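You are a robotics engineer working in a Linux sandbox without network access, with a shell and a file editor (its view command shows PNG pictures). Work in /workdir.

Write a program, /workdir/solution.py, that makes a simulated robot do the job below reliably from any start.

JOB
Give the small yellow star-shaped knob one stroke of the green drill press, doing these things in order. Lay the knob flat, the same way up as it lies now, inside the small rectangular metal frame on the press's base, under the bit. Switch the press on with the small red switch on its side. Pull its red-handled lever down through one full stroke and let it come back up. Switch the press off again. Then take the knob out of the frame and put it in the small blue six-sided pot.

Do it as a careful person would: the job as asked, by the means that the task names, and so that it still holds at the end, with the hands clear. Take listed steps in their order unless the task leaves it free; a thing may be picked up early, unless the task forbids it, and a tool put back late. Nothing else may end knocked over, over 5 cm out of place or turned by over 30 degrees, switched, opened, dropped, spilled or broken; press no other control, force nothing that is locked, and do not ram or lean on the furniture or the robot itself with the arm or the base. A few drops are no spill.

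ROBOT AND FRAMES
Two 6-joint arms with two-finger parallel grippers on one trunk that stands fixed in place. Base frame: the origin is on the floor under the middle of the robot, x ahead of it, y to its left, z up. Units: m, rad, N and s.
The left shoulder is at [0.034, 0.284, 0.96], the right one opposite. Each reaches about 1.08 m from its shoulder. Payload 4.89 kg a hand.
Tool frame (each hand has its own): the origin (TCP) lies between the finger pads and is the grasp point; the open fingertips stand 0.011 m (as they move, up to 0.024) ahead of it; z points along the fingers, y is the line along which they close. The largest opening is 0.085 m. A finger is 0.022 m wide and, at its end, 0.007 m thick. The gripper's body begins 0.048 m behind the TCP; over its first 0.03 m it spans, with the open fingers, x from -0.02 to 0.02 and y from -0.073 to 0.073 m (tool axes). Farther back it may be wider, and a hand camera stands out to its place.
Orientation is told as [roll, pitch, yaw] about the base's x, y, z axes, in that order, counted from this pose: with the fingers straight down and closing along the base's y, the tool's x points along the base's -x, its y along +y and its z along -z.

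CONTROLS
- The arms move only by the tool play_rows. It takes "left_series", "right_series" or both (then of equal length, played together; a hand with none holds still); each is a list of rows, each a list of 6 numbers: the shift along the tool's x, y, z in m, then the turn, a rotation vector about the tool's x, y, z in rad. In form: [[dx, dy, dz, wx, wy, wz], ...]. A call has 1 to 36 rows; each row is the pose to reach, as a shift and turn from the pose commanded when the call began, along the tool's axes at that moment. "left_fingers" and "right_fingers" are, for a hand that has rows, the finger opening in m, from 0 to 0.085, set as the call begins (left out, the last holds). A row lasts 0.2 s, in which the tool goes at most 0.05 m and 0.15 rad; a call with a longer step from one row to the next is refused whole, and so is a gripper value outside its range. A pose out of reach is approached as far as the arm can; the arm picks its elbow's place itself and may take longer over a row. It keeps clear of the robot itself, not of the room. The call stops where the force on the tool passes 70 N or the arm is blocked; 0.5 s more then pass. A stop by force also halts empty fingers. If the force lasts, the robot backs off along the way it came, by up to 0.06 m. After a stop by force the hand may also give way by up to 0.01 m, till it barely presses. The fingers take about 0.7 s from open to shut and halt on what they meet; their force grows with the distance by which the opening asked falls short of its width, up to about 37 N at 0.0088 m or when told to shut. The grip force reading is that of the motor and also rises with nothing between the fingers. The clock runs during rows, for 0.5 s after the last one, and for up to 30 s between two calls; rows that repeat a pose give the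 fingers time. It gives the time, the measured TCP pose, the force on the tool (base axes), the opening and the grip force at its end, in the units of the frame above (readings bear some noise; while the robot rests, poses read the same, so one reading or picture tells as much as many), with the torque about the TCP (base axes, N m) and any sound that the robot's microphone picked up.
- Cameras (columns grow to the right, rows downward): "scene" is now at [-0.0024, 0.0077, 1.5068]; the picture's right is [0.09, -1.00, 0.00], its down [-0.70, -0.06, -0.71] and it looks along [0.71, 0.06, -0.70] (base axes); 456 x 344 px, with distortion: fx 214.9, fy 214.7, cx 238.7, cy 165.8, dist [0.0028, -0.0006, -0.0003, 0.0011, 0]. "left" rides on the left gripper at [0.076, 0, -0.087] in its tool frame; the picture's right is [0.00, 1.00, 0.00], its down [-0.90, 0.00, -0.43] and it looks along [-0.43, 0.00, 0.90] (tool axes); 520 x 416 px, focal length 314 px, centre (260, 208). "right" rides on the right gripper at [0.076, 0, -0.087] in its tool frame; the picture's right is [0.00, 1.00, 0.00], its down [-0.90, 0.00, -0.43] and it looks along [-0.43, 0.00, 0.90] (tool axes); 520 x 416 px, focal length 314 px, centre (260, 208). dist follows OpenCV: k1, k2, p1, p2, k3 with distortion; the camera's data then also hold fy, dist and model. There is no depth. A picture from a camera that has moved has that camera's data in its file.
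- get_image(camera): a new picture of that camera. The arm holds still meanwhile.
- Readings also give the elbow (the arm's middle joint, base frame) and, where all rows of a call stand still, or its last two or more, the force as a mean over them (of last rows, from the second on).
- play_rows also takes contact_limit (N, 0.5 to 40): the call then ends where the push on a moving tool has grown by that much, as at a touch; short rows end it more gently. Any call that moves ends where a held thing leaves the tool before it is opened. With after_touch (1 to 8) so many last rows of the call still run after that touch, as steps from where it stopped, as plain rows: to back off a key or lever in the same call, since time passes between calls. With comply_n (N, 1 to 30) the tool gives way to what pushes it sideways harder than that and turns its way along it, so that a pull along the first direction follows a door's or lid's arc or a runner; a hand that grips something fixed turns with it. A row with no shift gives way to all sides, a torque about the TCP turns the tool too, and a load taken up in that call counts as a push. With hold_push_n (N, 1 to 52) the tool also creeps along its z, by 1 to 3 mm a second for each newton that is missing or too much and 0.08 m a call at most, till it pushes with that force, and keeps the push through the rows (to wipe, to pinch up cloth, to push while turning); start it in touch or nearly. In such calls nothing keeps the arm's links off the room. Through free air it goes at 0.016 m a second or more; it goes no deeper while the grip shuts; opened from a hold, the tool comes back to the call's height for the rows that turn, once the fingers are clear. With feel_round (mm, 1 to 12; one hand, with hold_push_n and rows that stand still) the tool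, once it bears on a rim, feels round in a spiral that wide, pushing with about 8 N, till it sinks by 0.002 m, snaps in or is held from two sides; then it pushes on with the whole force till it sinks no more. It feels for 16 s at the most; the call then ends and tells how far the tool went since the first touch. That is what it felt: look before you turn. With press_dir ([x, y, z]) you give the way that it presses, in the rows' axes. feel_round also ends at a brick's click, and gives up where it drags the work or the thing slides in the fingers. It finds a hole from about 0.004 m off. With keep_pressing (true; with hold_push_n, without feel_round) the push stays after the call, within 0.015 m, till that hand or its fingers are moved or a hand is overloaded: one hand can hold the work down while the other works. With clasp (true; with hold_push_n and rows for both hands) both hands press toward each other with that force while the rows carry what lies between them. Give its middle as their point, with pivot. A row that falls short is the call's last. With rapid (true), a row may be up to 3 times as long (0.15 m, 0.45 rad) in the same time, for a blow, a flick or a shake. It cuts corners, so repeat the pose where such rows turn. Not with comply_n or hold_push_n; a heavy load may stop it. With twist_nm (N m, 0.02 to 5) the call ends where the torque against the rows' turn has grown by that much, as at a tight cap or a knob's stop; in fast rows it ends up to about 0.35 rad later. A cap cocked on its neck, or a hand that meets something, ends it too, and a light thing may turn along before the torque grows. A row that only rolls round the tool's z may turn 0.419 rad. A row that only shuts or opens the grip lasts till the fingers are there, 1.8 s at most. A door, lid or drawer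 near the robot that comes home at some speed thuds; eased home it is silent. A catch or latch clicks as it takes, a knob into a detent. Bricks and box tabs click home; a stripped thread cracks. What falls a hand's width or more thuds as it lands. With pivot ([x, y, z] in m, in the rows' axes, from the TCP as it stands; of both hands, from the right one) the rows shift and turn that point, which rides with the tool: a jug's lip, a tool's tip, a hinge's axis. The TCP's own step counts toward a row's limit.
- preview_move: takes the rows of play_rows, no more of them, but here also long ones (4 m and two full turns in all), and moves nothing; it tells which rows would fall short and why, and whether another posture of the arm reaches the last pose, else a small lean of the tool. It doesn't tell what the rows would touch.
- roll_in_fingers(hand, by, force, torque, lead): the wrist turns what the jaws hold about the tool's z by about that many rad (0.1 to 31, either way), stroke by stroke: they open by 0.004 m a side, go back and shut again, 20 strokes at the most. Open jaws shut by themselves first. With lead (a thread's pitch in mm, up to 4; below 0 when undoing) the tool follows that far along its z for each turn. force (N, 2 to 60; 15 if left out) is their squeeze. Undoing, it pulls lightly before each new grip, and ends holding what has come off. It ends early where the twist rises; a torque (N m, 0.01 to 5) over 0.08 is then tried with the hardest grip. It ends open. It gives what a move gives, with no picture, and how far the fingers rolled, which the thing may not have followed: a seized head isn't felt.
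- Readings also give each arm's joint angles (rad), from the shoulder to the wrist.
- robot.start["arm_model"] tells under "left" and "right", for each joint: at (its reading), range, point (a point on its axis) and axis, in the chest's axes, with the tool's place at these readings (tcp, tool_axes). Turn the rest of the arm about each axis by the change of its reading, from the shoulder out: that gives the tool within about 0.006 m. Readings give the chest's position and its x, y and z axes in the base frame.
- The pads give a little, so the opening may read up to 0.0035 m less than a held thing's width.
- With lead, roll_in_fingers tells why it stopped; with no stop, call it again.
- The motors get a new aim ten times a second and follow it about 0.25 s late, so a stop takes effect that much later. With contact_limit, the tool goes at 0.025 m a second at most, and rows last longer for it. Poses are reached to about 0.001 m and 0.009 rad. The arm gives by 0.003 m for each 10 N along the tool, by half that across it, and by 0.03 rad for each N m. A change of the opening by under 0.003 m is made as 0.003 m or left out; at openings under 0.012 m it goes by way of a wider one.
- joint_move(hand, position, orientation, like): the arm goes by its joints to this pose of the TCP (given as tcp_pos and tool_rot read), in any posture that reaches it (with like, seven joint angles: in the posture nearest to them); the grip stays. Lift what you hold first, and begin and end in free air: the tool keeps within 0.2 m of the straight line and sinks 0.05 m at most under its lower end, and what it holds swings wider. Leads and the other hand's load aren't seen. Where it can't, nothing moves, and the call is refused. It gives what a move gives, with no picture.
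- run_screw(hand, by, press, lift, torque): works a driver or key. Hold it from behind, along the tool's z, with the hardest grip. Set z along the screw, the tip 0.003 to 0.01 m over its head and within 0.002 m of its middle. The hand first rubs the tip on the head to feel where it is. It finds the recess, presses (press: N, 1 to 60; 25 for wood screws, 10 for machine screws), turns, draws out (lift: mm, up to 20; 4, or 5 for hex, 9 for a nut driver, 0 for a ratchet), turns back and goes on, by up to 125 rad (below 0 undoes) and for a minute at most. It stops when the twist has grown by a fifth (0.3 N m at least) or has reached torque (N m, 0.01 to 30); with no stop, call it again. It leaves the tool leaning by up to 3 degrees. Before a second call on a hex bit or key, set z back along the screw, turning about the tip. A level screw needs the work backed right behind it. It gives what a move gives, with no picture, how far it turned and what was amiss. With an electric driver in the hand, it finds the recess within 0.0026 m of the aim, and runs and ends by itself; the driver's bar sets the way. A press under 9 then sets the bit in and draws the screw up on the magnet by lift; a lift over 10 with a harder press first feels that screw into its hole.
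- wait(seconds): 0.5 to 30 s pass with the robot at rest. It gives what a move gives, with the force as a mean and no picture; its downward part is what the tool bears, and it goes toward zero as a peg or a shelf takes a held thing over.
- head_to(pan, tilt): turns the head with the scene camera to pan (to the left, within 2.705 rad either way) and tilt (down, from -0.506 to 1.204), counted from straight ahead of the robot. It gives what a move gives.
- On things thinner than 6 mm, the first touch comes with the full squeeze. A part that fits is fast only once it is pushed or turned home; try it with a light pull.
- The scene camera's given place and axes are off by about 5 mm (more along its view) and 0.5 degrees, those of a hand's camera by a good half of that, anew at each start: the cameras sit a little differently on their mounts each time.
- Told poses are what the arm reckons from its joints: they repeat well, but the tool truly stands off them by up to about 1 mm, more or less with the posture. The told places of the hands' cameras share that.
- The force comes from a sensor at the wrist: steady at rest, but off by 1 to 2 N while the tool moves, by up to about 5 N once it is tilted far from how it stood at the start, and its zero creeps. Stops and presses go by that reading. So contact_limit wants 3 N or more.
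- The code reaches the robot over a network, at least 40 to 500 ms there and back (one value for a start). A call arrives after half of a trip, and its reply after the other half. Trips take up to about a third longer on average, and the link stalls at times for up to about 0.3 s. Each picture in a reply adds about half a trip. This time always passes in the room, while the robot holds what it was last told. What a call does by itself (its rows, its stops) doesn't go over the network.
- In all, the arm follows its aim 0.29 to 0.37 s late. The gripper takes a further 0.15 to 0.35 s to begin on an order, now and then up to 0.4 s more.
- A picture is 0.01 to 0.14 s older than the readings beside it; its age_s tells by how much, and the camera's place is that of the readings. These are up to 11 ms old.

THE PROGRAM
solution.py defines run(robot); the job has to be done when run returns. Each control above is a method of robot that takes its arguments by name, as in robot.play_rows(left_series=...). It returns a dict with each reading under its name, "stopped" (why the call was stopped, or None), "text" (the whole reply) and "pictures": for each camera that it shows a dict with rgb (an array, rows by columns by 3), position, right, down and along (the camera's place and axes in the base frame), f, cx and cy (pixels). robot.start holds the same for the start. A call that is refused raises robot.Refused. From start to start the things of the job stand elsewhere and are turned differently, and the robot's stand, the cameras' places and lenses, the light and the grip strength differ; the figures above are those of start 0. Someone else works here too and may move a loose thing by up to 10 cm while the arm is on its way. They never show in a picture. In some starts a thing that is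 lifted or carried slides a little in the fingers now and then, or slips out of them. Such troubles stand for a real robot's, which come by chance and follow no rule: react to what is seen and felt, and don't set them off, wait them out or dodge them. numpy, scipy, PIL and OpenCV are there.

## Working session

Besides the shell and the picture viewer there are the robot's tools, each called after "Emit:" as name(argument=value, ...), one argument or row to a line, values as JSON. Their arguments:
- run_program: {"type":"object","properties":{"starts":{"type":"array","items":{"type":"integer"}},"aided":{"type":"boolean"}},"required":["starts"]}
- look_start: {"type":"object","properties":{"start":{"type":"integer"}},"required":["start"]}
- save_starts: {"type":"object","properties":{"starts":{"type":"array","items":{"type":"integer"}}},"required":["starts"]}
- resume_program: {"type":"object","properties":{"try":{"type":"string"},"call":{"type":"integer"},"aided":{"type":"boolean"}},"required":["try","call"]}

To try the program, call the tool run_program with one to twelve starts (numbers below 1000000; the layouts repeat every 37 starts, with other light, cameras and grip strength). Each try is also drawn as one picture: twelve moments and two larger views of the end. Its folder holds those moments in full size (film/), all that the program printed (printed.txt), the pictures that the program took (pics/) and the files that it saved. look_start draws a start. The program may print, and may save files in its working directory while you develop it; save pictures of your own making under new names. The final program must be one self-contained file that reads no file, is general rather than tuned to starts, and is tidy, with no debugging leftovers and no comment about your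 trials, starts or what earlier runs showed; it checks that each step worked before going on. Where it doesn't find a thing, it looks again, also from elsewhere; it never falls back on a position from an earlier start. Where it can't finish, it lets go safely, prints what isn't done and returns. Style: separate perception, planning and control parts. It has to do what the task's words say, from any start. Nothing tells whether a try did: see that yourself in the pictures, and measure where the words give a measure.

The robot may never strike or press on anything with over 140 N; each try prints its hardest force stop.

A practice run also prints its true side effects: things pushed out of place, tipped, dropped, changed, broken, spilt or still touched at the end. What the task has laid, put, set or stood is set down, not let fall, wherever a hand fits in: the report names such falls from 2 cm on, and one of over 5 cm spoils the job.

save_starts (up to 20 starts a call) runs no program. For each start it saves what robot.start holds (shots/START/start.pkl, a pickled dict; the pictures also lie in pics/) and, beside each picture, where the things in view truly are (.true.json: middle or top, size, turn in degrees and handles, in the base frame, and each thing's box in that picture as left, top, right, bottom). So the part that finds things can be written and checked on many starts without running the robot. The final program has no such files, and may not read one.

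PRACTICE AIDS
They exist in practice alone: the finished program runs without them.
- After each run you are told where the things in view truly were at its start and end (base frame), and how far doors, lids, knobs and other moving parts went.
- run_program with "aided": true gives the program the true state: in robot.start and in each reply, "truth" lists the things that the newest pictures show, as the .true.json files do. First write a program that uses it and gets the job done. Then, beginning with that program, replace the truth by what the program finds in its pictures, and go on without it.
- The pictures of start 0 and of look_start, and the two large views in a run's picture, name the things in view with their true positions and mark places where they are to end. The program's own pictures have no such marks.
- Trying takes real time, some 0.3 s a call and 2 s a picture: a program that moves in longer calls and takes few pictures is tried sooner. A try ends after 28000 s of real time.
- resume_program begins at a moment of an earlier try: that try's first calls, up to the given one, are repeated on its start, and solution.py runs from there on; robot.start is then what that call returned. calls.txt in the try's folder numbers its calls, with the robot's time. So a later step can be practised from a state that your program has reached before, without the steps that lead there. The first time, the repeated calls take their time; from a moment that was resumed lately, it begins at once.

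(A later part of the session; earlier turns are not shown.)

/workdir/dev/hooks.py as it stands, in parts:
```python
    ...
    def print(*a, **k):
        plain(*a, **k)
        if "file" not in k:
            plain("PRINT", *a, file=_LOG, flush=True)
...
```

Emit:
run_program(
  starts=[40701,44439,48177,51915,55654,59392,63130,66872,70610,74349,78087,81825],
)

```text
start 40701: the program ran to its end; ended at 254 s after 99 calls; force stops 0; side effects: none; picture: runs/028_start40701/film.png
truly, at the start (base frame, m): printed star knob middle [0.735, -0.218, 0.752], turned -156.0 degrees; drill press jig top [0.685, -0.08, 0.76], turned -90.0 degrees; drill press power switch middle [0.767, -0.041, 0.935], slid to 0.0 (shut 0.0, open 0.014); drill press lever middle [0.676, -0.129, 1.029], turned to -0.0 degrees (shut 0.0, open 78.0); printed plant pot middle [0.606, 0.03, 0.768], turned -178.0 degrees; drill press ram middle [0.687, -0.08, 0.943], slid to -0.0 (shut 0.0, open 0.055)
truly, at the end (base frame, m): printed star knob middle [0.608, 0.029, 0.756], turned -145.0 degrees; drill press jig top [0.685, -0.08, 0.76], turned -90.0 degrees; drill press power switch middle [0.767, -0.041, 0.935], slid to -0.0 (shut 0.0, open 0.014); drill press lever middle [0.676, -0.129, 1.029], turned to -0.0 degrees (shut 0.0, open 78.0); printed plant pot middle [0.607, 0.03, 0.768], turned -178.0 degrees
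truly, parts that move: drill press power switch slides from 0 (shut) to 14 (open) mm: 0 at the start, 0 to 14 on the way, -0 at the end; drill press lever turns from 0 (shut) to 78 (open) degrees: -0 at the start, -0 to 76.4 on the way, -0 at the end; drill press ram slides from 0 (shut) to 55 (open) mm: -0 at the start, -0 to 53.3 on the way, -0 at the end; drill press chuck turns from 0 (shut) to 360 (open) degrees: 0 at the start, 0 to 156646 on the way, 156646 at the end; disc sander disc turns from 0 (shut) to 360 (open) degrees: 0 at the start, 0 to 0 on the way, 0 at the end
Setback: the knob slipped out of the fingers.
The job is done.

start 44439: the program ran to its end; ended at 230 s after 82 calls; force stops 0; side effects: none; picture: runs/028_start44439/film.png
truly, at the start (base frame, m): printed star knob middle [0.728, -0.06, 0.752], turned -3.0 degrees; drill press jig top [0.612, 0.074, 0.76], turned -45.0 degrees; drill press power switch middle [0.642, 0.159, 0.935], slid to 0.0 (shut 0.0, open 0.014); drill press lever middle [0.64, 0.033, 1.029], turned to -0.0 degrees (shut 0.0, open 78.0); printed plant pot middle [0.524, 0.238, 0.768], turned -108.0 degrees; drill press ram middle [0.613, 0.075, 0.943], slid to -0.0 (shut 0.0, open 0.055)
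truly, at the end (base frame, m): printed star knob middle [0.524, 0.238, 0.756], turned 18.0 degrees; drill press jig top [0.612, 0.074, 0.76], turned -45.0 degrees; drill press power switch middle [0.642, 0.159, 0.935], slid to -0.0 (shut 0.0, open 0.014); drill press lever middle [0.64, 0.033, 1.029], turned to -0.0 degrees (shut 0.0, open 78.0); printed plant pot middle [0.524, 0.238, 0.768], turned -108.0 degrees; model car middle [0.318, 0.841, 0.928], turned 105.0 degrees; red model car rear wheels middle [0.307, 0.883, 0.913], turned to -0.0 degrees (shut 0.0, open 360.0); red model car front wheels middle [0.329, 0.8, 0.913], turned to -0.0 degrees (shut 0.0, open 360.0); filament spool middle [0.211, 0.962, 0.71], turned -39.0 degrees; filament spool middle [0.28, 0.893, 0.71], turned -83.0 degrees; model car middle [0.46, 0.7, 0.928], turned 120.0 degrees; filament spool middle [0.337, 0.836, 0.71], turned 43.0 degrees; filament spool middle [0.081, 1.092, 0.71], turned 86.0 degrees
truly, parts that move: drill press power switch slides from 0 (shut) to 14 (open) mm: 0 at the start, 0 to 14 on the way, -0 at the end; drill press lever turns from 0 (shut) to 78 (open) degrees: -0 at the start, -0 to 76.6 on the way, -0 at the end; drill press ram slides from 0 (shut) to 55 (open) mm: -0 at the start, -0 to 53.4 on the way, -0 at the end; red model car rear wheels turns from 0 (shut) to 360 (open) degrees: -0 at the start, -0 to -0 on the way, -0 at the end; red model car front wheels turns from 0 (shut) to 360 (open) degrees: -0 at the start, -0 to -0 on the way, -0 at the end; blue model car rear wheels turns from 0 (shut) to 360 (open) degrees: -0 at the start, -0 to -0 on the way, -0 at the end; drill press chuck turns from 0 (shut) to 360 (open) degrees: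 0 at the start, 0 to 164614 on the way, 164614 at the end; disc sander disc turns from 0 (shut) to 360 (open) degrees: 0 at the start, 0 to 0 on the way, 0 at the end
The job is done.

start 48177: the program ran to its end; ended at 211 s after 85 calls; force stops 0; side effects: none; picture: runs/028_start48177/film.png
truly, at the start (base frame, m): printed star knob middle [0.728, -0.034, 0.752], turned 104.0 degrees; drill press jig top [0.682, 0.074, 0.76], turned -45.0 degrees; drill press power switch middle [0.713, 0.159, 0.935], slid to 0.0 (shut 0.0, open 0.014); drill press lever middle [0.711, 0.033, 1.029], turned to -0.0 degrees (shut 0.0, open 78.0); printed plant pot middle [0.533, 0.048, 0.768], turned 163.0 degrees
truly, at the end (base frame, m): printed star knob middle [0.535, 0.047, 0.756], turned 64.0 degrees; drill press jig top [0.682, 0.074, 0.76], turned -45.0 degrees; drill press power switch middle [0.713, 0.159, 0.935], slid to -0.0 (shut 0.0, open 0.014); drill press lever middle [0.711, 0.033, 1.029], turned to -0.0 degrees (shut 0.0, open 78.0); printed plant pot middle [0.534, 0.047, 0.768], turned 162.0 degrees; model car middle [0.389, 0.841, 0.928], turned 105.0 degrees; filament spool middle [0.282, 0.962, 0.71], turned -39.0 degrees
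truly, parts that move: drill press power switch slides from 0 (shut) to 14 (open) mm: 0 at the start, 0 to 14 on the way, -0 at the end; drill press lever turns from 0 (shut) to 78 (open) degrees: -0 at the start, -0 to 76.6 on the way, -0 at the end; red model car rear wheels turns from 0 (shut) to 360 (open) degrees: -0 at the start, -0 to -0 on the way, -0 at the end; red model car front wheels turns from 0 (shut) to 360 (open) degrees: -0 at the start, -0 to -0 on the way, -0 at the end; drill press ram slides from 0 (shut) to 55 (open) mm: -0 at the start, -0 to 53.5 on the way, -0 at the end; drill press chuck turns from 0 (shut) to 360 (open) degrees: 0 at the start, 0 to 149369 on the way, 149369 at the end; disc sander disc turns from 0 (shut) to 360 (open) degrees: 0 at the start, 0 to 0 on the way, 0 at the end
The job is done.

start 51915: the program ran to its end; ended at 286 s after 100 calls; force stops 0; side effects: none; picture: runs/028_start51915/film.png
truly, at the start (base frame, m): printed star knob middle [0.617, -0.258, 0.752], turned 32.0 degrees; drill press jig top [0.485, -0.08, 0.76], turned -90.0 degrees; drill press power switch middle [0.567, -0.041, 0.935], slid to 0.0 (shut 0.0, open 0.014); drill press lever middle [0.476, -0.129, 1.029], turned to -0.0 degrees (shut 0.0, open 78.0); printed plant pot middle [0.575, 0.033, 0.768], turned 126.0 degrees; drill press ram middle [0.487, -0.08, 0.943], slid to -0.0 (shut 0.0, open 0.055); drill press chuck middle [0.485, -0.08, 0.861], turned to 0.0 degrees (shut 0.0, open 360.0)
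truly, at the end (base frame, m): printed star knob middle [0.574, 0.032, 0.756], turned -18.0 degrees; drill press jig top [0.485, -0.08, 0.76], turned -90.0 degrees; drill press power switch middle [0.567, -0.041, 0.935], slid to -0.0 (shut 0.0, open 0.014); drill press lever middle [0.476, -0.129, 1.029], turned to -0.0 degrees (shut 0.0, open 78.0); printed plant pot middle [0.575, 0.033, 0.768], turned 126.0 degrees; failed print middle [0.37, -0.8, 0.75], turned -90.0 degrees
truly, parts that move: drill press power switch slides from 0 (shut) to 14 (open) mm: 0 at the start, 0 to 14 on the way, -0 at the end; drill press lever turns from 0 (shut) to 78 (open) degrees: -0 at the start, -0 to 76.5 on the way, -0 at the end; drill press ram slides from 0 (shut) to 55 (open) mm: -0 at the start, -0 to 53.4 on the way, -0 at the end; drill press chuck turns from 0 (shut) to 360 (open) degrees: 0 at the start, 0 to 147051 on the way, 147051 at the end; disc sander disc turns from 0 (shut) to 360 (open) degrees: 0 at the start, 0 to 0 on the way, 0 at the end; blue model car front wheels turns from 0 (shut) to 360 (open) degrees: -0 at the start, -0 to -0 on the way, -0 at the end
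The job is done.

start 55654: the program ran to its end; ended at 249 s after 83 calls; force stops 0; side effects: none; picture: runs/028_start55654/film.png
truly, at the start (base frame, m): printed star knob middle [0.811, -0.265, 0.752], turned -149.0 degrees; drill press jig top [0.718, 0.039, 0.76], turned -45.0 degrees; drill press power switch middle [0.748, 0.124, 0.935], slid to 0.0 (shut 0.0, open 0.014); drill press lever middle [0.746, -0.002, 1.029], turned to -0.0 degrees (shut 0.0, open 78.0); printed plant pot middle [0.653, -0.071, 0.768], turned 102.0 degrees; drill press ram middle [0.719, 0.04, 0.943], slid to -0.0 (shut 0.0, open 0.055)
truly, at the end (base frame, m): printed star knob middle [0.653, -0.071, 0.756], turned -150.0 degrees; drill press jig top [0.718, 0.039, 0.76], turned -45.0 degrees; drill press power switch middle [0.748, 0.124, 0.935], slid to -0.0 (shut 0.0, open 0.014); drill press lever middle [0.746, -0.002, 1.029], turned to -0.0 degrees (shut 0.0, open 78.0); printed plant pot middle [0.653, -0.071, 0.768], turned 102.0 degrees; filament spool middle [0.317, 0.926, 0.71], turned -39.0 degrees
truly, parts that move: drill press power switch slides from 0 (shut) to 14 (open) mm: 0 at the start, 0 to 14 on the way, -0 at the end; drill press lever turns from 0 (shut) to 78 (open) degrees: -0 at the start, -0 to 76.6 on the way, -0 at the end; drill press ram slides from 0 (shut) to 55 (open) mm: -0 at the start, -0 to 53.5 on the way, -0 at the end; red model car front wheels turns from 0 (shut) to 360 (open) degrees: -0 at the start, -0 to -0 on the way, -0 at the end; drill press chuck turns from 0 (shut) to 360 (open) degrees: 0 at the start, 0 to 171925 on the way, 171925 at the end; disc sander disc turns from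 0 (shut) to 360 (open) degrees: 0 at the start, 0 to 0 on the way, 0 at the end; disc sander power switch slides from 0 (shut) to 14 (open) mm: 0 at the start, 0 to 0 on the way, 0 at the end
The job is done.

start 59392: the program ran to its end; ended at 254 s after 86 calls; force stops 0; side effects: none; picture: runs/028_start59392/film.png
truly, at the start (base frame, m): printed star knob middle [0.677, -0.096, 0.752], turned 87.0 degrees; drill press jig top [0.647, 0.109, 0.76], turned -45.0 degrees; drill press power switch middle [0.678, 0.195, 0.935], slid to 0.0 (shut 0.0, open 0.014); drill press lever middle [0.675, 0.069, 1.029], turned to -0.0 degrees (shut 0.0, open 78.0); printed plant pot middle [0.602, 0.317, 0.768], turned 20.0 degrees; drill press ram middle [0.648, 0.111, 0.943], slid to -0.0 (shut 0.0, open 0.055)
truly, at the end (base frame, m): printed star knob middle [0.603, 0.316, 0.756], turned 19.0 degrees; drill press jig top [0.647, 0.109, 0.76], turned -45.0 degrees; drill press power switch middle [0.678, 0.195, 0.935], slid to -0.0 (shut 0.0, open 0.014); drill press lever middle [0.675, 0.069, 1.029], turned to -0.0 degrees (shut 0.0, open 78.0); printed plant pot middle [0.603, 0.316, 0.768], turned 21.0 degrees; model car middle [0.354, 0.877, 0.928], turned 105.0 degrees; red model car rear wheels middle [0.343, 0.918, 0.913], turned to -0.0 degrees (shut 0.0, open 360.0); filament spool middle [0.246, 0.997, 0.71], turned -39.0 degrees; filament spool middle [0.315, 0.928, 0.71], turned -83.0 degrees; filament spool middle [0.372, 0.871, 0.71], turned 43.0 degrees; filament spool middle [0.116, 1.127, 0.71], turned 86.0 degrees; model car middle [0.495, 0.735, 0.928], turned 120.0 degrees
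truly, parts that move: drill press power switch slides from 0 (shut) to 14 (open) mm: 0 at the start, 0 to 14 on the way, -0 at the end; drill press lever turns from 0 (shut) to 78 (open) degrees: -0 at the start, -0 to 76.6 on the way, -0 at the end; drill press ram slides from 0 (shut) to 55 (open) mm: -0 at the start, -0 to 53.5 on the way, -0 at the end; red model car rear wheels turns from 0 (shut) to 360 (open) degrees: -0 at the start, -0 to -0 on the way, -0 at the end; red model car front wheels turns from 0 (shut) to 360 (open) degrees: -0 at the start, -0 to -0 on the way, -0 at the end; drill press chuck turns from 0 (shut) to 360 (open) degrees: 0 at the start, 0 to 164930 on the way, 164930 at the end; disc sander disc turns from 0 (shut) to 360 (open) degrees: 0 at the start, 0 to 0 on the way, 0 at the end; blue model car rear wheels turns from 0 (shut) to 360 (open) degrees: -0 at the start, -0 to -0 on the way, -0 at the end
The job is done.

start 63130: the program ran to its end; ended at 208 s after 81 calls; force stops 0; side effects: none; picture: runs/028_start63130/film.png
truly, at the start (base frame, m): printed star knob middle [0.59, -0.178, 0.752], turned 19.0 degrees; drill press jig top [0.535, -0.03, 0.76], turned -90.0 degrees; drill press power switch middle [0.617, 0.009, 0.935], slid to 0.0 (shut 0.0, open 0.014); drill press lever middle [0.526, -0.079, 1.029], turned to -0.0 degrees (shut 0.0, open 78.0); printed plant pot middle [0.429, -0.015, 0.768], turned 172.0 degrees; drill press ram middle [0.537, -0.03, 0.943], slid to -0.0 (shut 0.0, open 0.055); drill press chuck middle [0.535, -0.03, 0.861], turned to 0.0 degrees (shut 0.0, open 360.0)
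truly, at the end (base frame, m): printed star knob middle [0.419, -0.006, 0.756], turned 50.0 degrees; drill press jig top [0.535, -0.03, 0.76], turned -90.0 degrees; drill press power switch middle [0.617, 0.009, 0.935], slid to -0.0 (shut 0.0, open 0.014); drill press lever middle [0.526, -0.079, 1.029], turned to -0.0 degrees (shut 0.0, open 78.0); printed plant pot middle [0.419, -0.005, 0.768], turned -171.0 degrees; failed print middle [0.42, -0.75, 0.75], turned -90.0 degrees
truly, parts that move: drill press power switch slides from 0 (shut) to 14 (open) mm: 0 at the start, 0 to 14 on the way, -0 at the end; drill press lever turns from 0 (shut) to 78 (open) degrees: -0 at the start, -0 to 76.6 on the way, -0 at the end; drill press ram slides from 0 (shut) to 55 (open) mm: -0 at the start, -0 to 53.5 on the way, -0 at the end; drill press chuck turns from 0 (shut) to 360 (open) degrees: 0 at the start, 0 to 111360 on the way, 111360 at the end; disc sander disc turns from 0 (shut) to 360 (open) degrees: 0 at the start, 0 to 0 on the way, 0 at the end
The job is done.

start 66872: the program ran to its end; ended at 232 s after 88 calls; force stops 0; side effects: none; picture: runs/028_start66872/film.png
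truly, at the start (base frame, m): printed star knob middle [0.785, -0.058, 0.752], turned 47.0 degrees; drill press jig top [0.612, 0.074, 0.76], turned -45.0 degrees; drill press power switch middle [0.642, 0.159, 0.935], slid to 0.0 (shut 0.0, open 0.014); drill press lever middle [0.64, 0.033, 1.029], turned to -0.0 degrees (shut 0.0, open 78.0); printed plant pot middle [0.602, 0.211, 0.768], turned -128.0 degrees; drill press ram middle [0.613, 0.075, 0.943], slid to -0.0 (shut 0.0, open 0.055); drill press chuck middle [0.612, 0.074, 0.861], turned to 0.0 degrees (shut 0.0, open 360.0)
truly, at the end (base frame, m): printed star knob middle [0.603, 0.211, 0.756], turned 31.0 degrees; drill press jig top [0.612, 0.074, 0.76], turned -45.0 degrees; drill press power switch middle [0.642, 0.159, 0.935], slid to 0.0 (shut 0.0, open 0.014); drill press lever middle [0.64, 0.033, 1.029], turned to -0.0 degrees (shut 0.0, open 78.0); printed plant pot middle [0.602, 0.21, 0.768], turned -128.0 degrees; model car middle [0.46, 0.7, 0.928], turned 120.0 degrees
truly, parts that move: drill press power switch slides from 0 (shut) to 14 (open) mm: 0 at the start, 0 to 14 on the way, 0 at the end; drill press lever turns from 0 (shut) to 78 (open) degrees: -0 at the start, -0 to 76.5 on the way, -0 at the end; drill press ram slides from 0 (shut) to 55 (open) mm: -0 at the start, -0 to 53.4 on the way, -0 at the end; drill press chuck turns from 0 (shut) to 360 (open) degrees: 0 at the start, 0 to 158433 on the way, 158433 at the end; disc sander disc turns from 0 (shut) to 360 (open) degrees: 0 at the start, 0 to 0 on the way, 0 at the end; red model car rear wheels turns from 0 (shut) to 360 (open) degrees: -0 at the start, -0 to -0 on the way, -0 at the end; red model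 car front wheels turns from 0 (shut) to 360 (open) degrees: -0 at the start, -0 to -0 on the way, -0 at the end; blue model car rear wheels turns from 0 (shut) to 360 (open) degrees: -0 at the start, -0 to -0 on the way, -0 at the end
The job is done.

start 70610: the program ran to its end; ended at 220 s after 89 calls; force stops 0; side effects: none; picture: runs/028_start70610/film.png
truly, at the start (base frame, m): printed star knob middle [0.788, -0.168, 0.752], turned 96.0 degrees; drill press jig top [0.682, 0.074, 0.76], turned -45.0 degrees; drill press power switch middle [0.713, 0.159, 0.935], slid to 0.0 (shut 0.0, open 0.014); drill press lever middle [0.711, 0.033, 1.029], turned to -0.0 degrees (shut 0.0, open 78.0); printed plant pot middle [0.606, -0.023, 0.768], turned 72.0 degrees; drill press ram middle [0.683, 0.075, 0.943], slid to -0.0 (shut 0.0, open 0.055)
truly, at the end (base frame, m): printed star knob middle [0.606, -0.024, 0.756], turned 66.0 degrees; drill press jig top [0.682, 0.074, 0.76], turned -45.0 degrees; drill press power switch middle [0.713, 0.159, 0.935], slid to -0.0 (shut 0.0, open 0.014); drill press lever middle [0.711, 0.033, 1.029], turned to -0.0 degrees (shut 0.0, open 78.0); printed plant pot middle [0.606, -0.023, 0.768], turned 72.0 degrees; filament spool middle [0.282, 0.962, 0.71], turned -39.0 degrees
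truly, parts that move: drill press power switch slides from 0 (shut) to 14 (open) mm: 0 at the start, 0 to 14 on the way, -0 at the end; drill press lever turns from 0 (shut) to 78 (open) degrees: -0 at the start, -0 to 76.6 on the way, -0 at the end; drill press ram slides from 0 (shut) to 55 (open) mm: -0 at the start, -0 to 53.5 on the way, -0 at the end; red model car rear wheels turns from 0 (shut) to 360 (open) degrees: -0 at the start, -0 to -0 on the way, -0 at the end; red model car front wheels turns from 0 (shut) to 360 (open) degrees: -0 at the start, -0 to -0 on the way, -0 at the end; drill press chuck turns from 0 (shut) to 360 (open) degrees: 0 at the start, 0 to 148287 on the way, 148287 at the end; disc sander disc turns from 0 (shut) to 360 (open) degrees: 0 at the start, 0 to 0 on the way, 0 at the end; disc sander power switch slides from 0 (shut) to 14 (open) mm: 0 at the start, 0 to 0 on the way, 0 at the end
The job is done.

start 74349: the program ran to its end; ended at 254 s after 92 calls; force stops 0; side effects: none; picture: runs/028_start74349/film.png
truly, at the start (base frame, m): printed star knob middle [0.527, -0.141, 0.752], turned 54.0 degrees; drill press jig top [0.385, 0.02, 0.76], turned -90.0 degrees; drill press power switch middle [0.467, 0.059, 0.935], slid to 0.0 (shut 0.0, open 0.014); drill press lever middle [0.376, -0.029, 1.029], turned to -0.0 degrees (shut 0.0, open 78.0); printed plant pot middle [0.338, 0.124, 0.768], turned -180.0 degrees; drill press ram middle [0.387, 0.02, 0.943], slid to -0.0 (shut 0.0, open 0.055); drill press chuck middle [0.385, 0.02, 0.861], turned to 0.0 degrees (shut 0.0, open 360.0)
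truly, at the end (base frame, m): printed star knob middle [0.339, 0.123, 0.756], turned -136.0 degrees; drill press jig top [0.385, 0.02, 0.76], turned -90.0 degrees; drill press power switch middle [0.467, 0.059, 0.935], slid to -0.0 (shut 0.0, open 0.014); drill press lever middle [0.376, -0.029, 1.029], turned to -0.0 degrees (shut 0.0, open 78.0); printed plant pot middle [0.34, 0.124, 0.768], turned 178.0 degrees; failed print middle [0.27, -0.82, 0.75], turned -40.0 degrees; failed print middle [0.27, -0.76, 0.75], turned -65.0 degrees; failed print middle [0.27, -0.7, 0.75], turned -90.0 degrees; plastic shredder flake drawer middle [0.426, -0.8, 0.766], slid to 0.0 (shut 0.0, open 0.085)
truly, parts that move: drill press power switch slides from 0 (shut) to 14 (open) mm: 0 at the start, 0 to 14 on the way, -0 at the end; drill press lever turns from 0 (shut) to 78 (open) degrees: -0 at the start, -0 to 76.5 on the way, -0 at the end; drill press ram slides from 0 (shut) to 55 (open) mm: -0 at the start, -0 to 53.4 on the way, -0 at the end; drill press chuck turns from 0 (shut) to 360 (open) degrees: 0 at the start, 0 to 132497 on the way, 132497 at the end; disc sander disc turns from 0 (shut) to 360 (open) degrees: 0 at the start, 0 to 0 on the way, 0 at the end; plastic shredder flake drawer slides from 0 (shut) to 85 (open) mm: 0 at the start, 0 to 0 on the way, 0 at the end
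The job is done.

start 78087: the program ran to its end; ended at 219 s after 85 calls; force stops 0; side effects: none; picture: runs/028_start78087/film.png
truly, at the start (base frame, m): printed star knob middle [0.822, -0.194, 0.752], turned -60.0 degrees; drill press jig top [0.685, -0.08, 0.76], turned -90.0 degrees; drill press power switch middle [0.767, -0.041, 0.935], slid to 0.0 (shut 0.0, open 0.014); drill press lever middle [0.676, -0.129, 1.029], turned to -0.0 degrees (shut 0.0, open 78.0); printed plant pot middle [0.629, 0.096, 0.768], turned -132.0 degrees; drill press ram middle [0.687, -0.08, 0.943], slid to -0.0 (shut 0.0, open 0.055)
truly, at the end (base frame, m): printed star knob middle [0.629, 0.096, 0.756], turned -65.0 degrees; drill press jig top [0.685, -0.08, 0.76], turned -90.0 degrees; drill press power switch middle [0.767, -0.041, 0.935], slid to -0.0 (shut 0.0, open 0.014); drill press lever middle [0.676, -0.129, 1.029], turned to -0.0 degrees (shut 0.0, open 78.0); printed plant pot middle [0.629, 0.096, 0.768], turned -131.0 degrees
truly, parts that move: drill press power switch slides from 0 (shut) to 14 (open) mm: 0 at the start, 0 to 14 on the way, -0 at the end; drill press lever turns from 0 (shut) to 78 (open) degrees: -0 at the start, -0 to 76.4 on the way, -0 at the end; drill press ram slides from 0 (shut) to 55 (open) mm: -0 at the start, -0 to 53.3 on the way, -0 at the end; drill press chuck turns from 0 (shut) to 360 (open) degrees: 0 at the start, 0 to 149352 on the way, 149352 at the end; disc sander disc turns from 0 (shut) to 360 (open) degrees: 0 at the start, 0 to 0 on the way, 0 at the end
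The job is done.

start 81825: the program ran to its end; ended at 290 s after 111 calls; force stops 0; side effects: none; picture: runs/028_start81825/film.png
truly, at the start (base frame, m): printed star knob middle [0.894, -0.087, 0.752], turned 118.0 degrees; drill press jig top [0.785, 0.02, 0.76], turned -90.0 degrees; drill press power switch middle [0.867, 0.059, 0.935], slid to 0.0 (shut 0.0, open 0.014); drill press lever middle [0.776, -0.029, 1.029], turned to -0.0 degrees (shut 0.0, open 78.0); printed plant pot middle [0.856, 0.136, 0.768], turned 13.0 degrees
truly, at the end (base frame, m): printed star knob middle [0.856, 0.135, 0.756], turned 70.0 degrees; drill press jig top [0.785, 0.02, 0.76], turned -90.0 degrees; drill press power switch middle [0.867, 0.059, 0.935], slid to -0.0 (shut 0.0, open 0.014); drill press lever middle [0.776, -0.029, 1.029], turned to -0.0 degrees (shut 0.0, open 78.0); printed plant pot middle [0.856, 0.136, 0.768], turned 13.0 degrees
truly, parts that move: drill press power switch slides from 0 (shut) to 14 (open) mm: 0 at the start, 0 to 14 on the way, -0 at the end; drill press lever turns from 0 (shut) to 78 (open) degrees: -0 at the start, -0 to 76.5 on the way, -0 at the end; drill press ram slides from 0 (shut) to 55 (open) mm: -0 at the start, -0 to 53.4 on the way, -0 at the end; drill press chuck turns from 0 (shut) to 360 (open) degrees: 0 at the start, 0 to 149089 on the way, 149089 at the end; disc sander disc turns from 0 (shut) to 360 (open) degrees: 0 at the start, 0 to 0 on the way, 0 at the end
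The job is done.
```

```bash
cd /workdir && cmp solution.py /tmp/final_candidate_1.py && echo same && wc -l solution.py && ls runs/028_start63130 runs/028_start63130/film runs/028_start63130/pics | head -100; cat runs/028_start63130/printed.txt; cat runs/028_start40701/printed.txt
```

```text
same
1959 solution.py
runs/028_start63130:
calls.txt
film
film.png
pics
printed.txt
solution.py

runs/028_start63130/film:
00_0s.png
01_13s.png
02_35s.png
03_51s.png
04_71s.png
05_87s.png
06_104s.png
07_126s.png
08_145s.png
09_166s.png
10_197s.png
11_208s.png

runs/028_start63130/pics:
000_left.json
000_left.png
000_right.json
000_right.png
000_scene.json
000_scene.png
004_right.json
004_right.png
007_right.json
007_right.png
009_right.json
009_right.png
012_right.json
012_right.png
015_right.json
015_right.png
017_right.json
017_right.png
024_right.json
024_right.png
036_right.json
036_right.png
042_left.json
042_left.png
050_left.json
050_left.png
053_left.json
053_left.png
059_left.json
059_left.png
063_left.json
063_left.png
066_left.json
066_left.png
073_left.json
073_left.png
078_right.json
078_right.png
081_right.json
081_right.png
083_right.json
083_right.png
089_right.json
089_right.png
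093_right.json
093_right.png
095_right.json
095_right.png
103_right.json
103_right.png
The job is done.
Setback: the knob slipped out of the fingers.
The job is done.
```

View /workdir/runs/028_start63130/film.png

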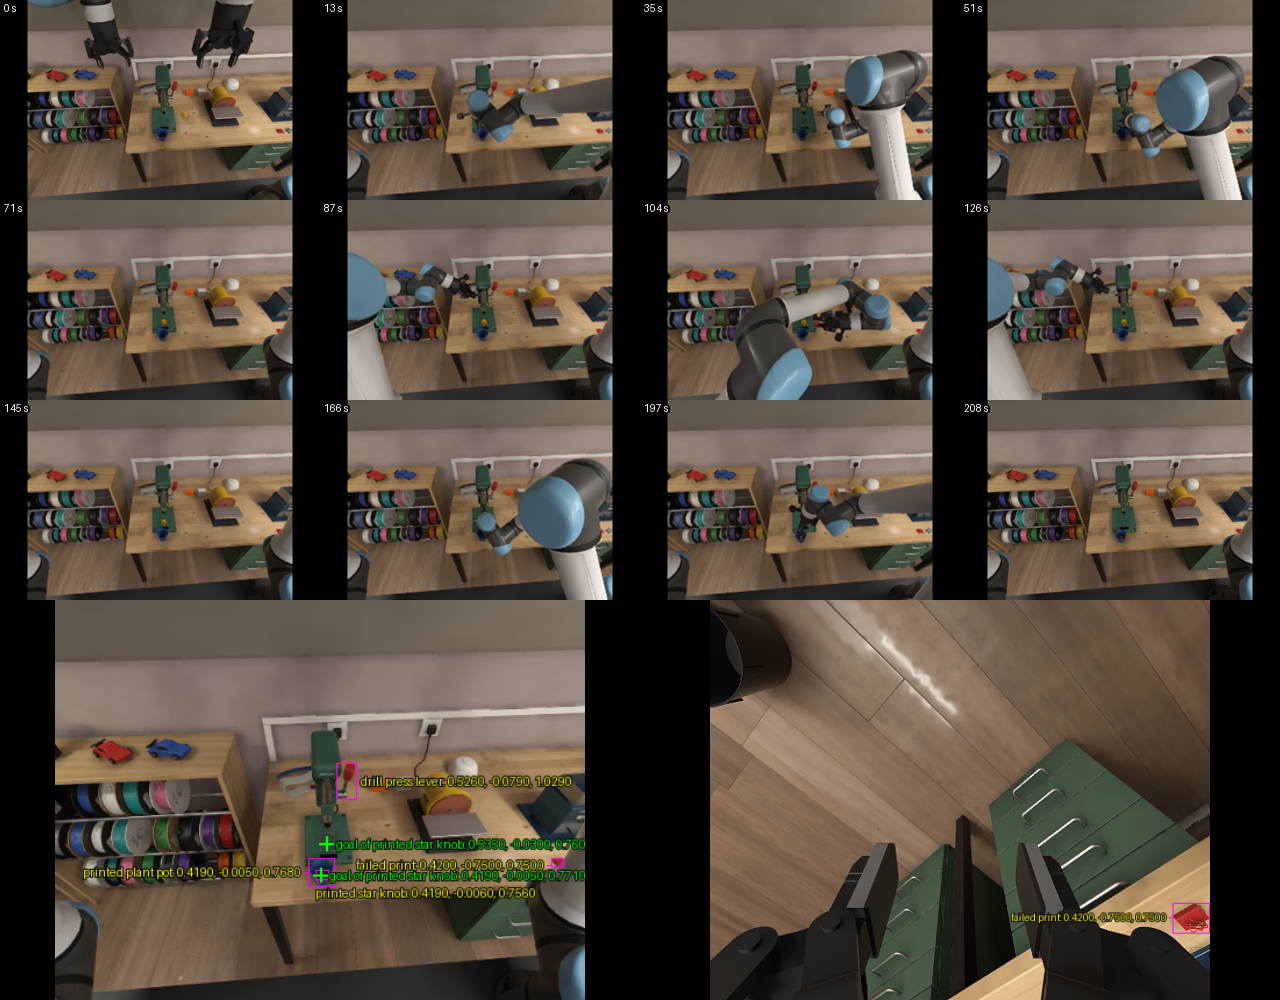

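```bash
cd /workdir && cut -c1-200 runs/028_start63130/calls.txt | head -120; python - <<'E'
from PIL import Image, ImageDraw
import glob,os
fs=[f for f in sorted(glob.glob('runs/028_start63130/pics/*.png')) if '000_' not in f]
W,H=390,312
im=Image.new('RGB',(W*4,H*((len(fs)+3)//4)))
for i,f in enumerate(fs):
    a=Image.open(f).convert('RGB').resize((W,H)); ImageDraw.Draw(a).text((5,5),os.path.basename(f),fill=(255,255,0))
    im.paste(a,((i%4)*W,(i//4)*H))
im.save('/tmp/m63130.png'); print(im.size)
E
```

```text
1 6.7 s play_rows
2 9.9 s play_rows
3 10.0 s get_image
4 13.4 s play_rows
5 13.5 s get_image
6 17.8 s play_rows
7 17.8 s get_image
8 22.6 s play_rows
9 22.7 s get_image
10 28.0 s play_rows
11 28.1 s get_image
12 31.4 s play_rows
13 31.4 s get_image
14 34.9 s play_rows
15 37.2 s play_rows
16 39.2 s play_rows
17 43.3 s play_rows
18 43.4 s get_image
19 46.9 s play_rows
20 48.2 s play_rows
21 51.1 s play_rows
22 52.5 s play_rows
23 54.7 s play_rows
24 56.0 s play_rows
25 58.2 s play_rows
26 60.3 s play_rows
27 62.8 s play_rows
28 62.9 s get_image
29 70.5 s play_rows
30 75.9 s play_rows
31 77.3 s play_rows
32 77.4 s get_image
33 81.1 s play_rows
34 83.5 s play_rows
35 85.5 s play_rows
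36 86.9 s play_rows
37 89.1 s play_rows
38 89.2 s get_image
39 95.8 s play_rows
40 95.9 s get_image
41 99.7 s play_rows
42 104.2 s play_rows
43 111.5 s play_rows
44 111.6 s get_image
45 117.6 s play_rows
46 119.6 s play_rows
47 119.8 s get_image
48 125.9 s play_rows
49 126.0 s get_image
50 129.6 s play_rows
51 132.0 s play_rows
52 134.2 s play_rows
53 135.8 s play_rows
54 137.9 s play_rows
55 138.0 s get_image
56 140.1 s play_rows
57 145.5 s play_rows
58 152.5 s play_rows
59 152.6 s get_image
60 157.2 s play_rows
61 157.3 s get_image
62 159.9 s play_rows
63 160.0 s get_image
64 164.1 s play_rows
65 166.4 s play_rows
66 168.6 s play_rows
67 171.5 s play_rows
68 171.6 s get_image
69 174.6 s play_rows
70 176.7 s play_rows
71 176.8 s get_image
72 180.1 s play_rows
73 180.2 s get_image
74 186.2 s play_rows
75 187.6 s play_rows
76 189.7 s play_rows
77 191.7 s play_rows
78 196.5 s play_rows
79 196.6 s get_image
80 206.8 s play_rows
81 207.7 s play_rows
(1560, 1872)
```

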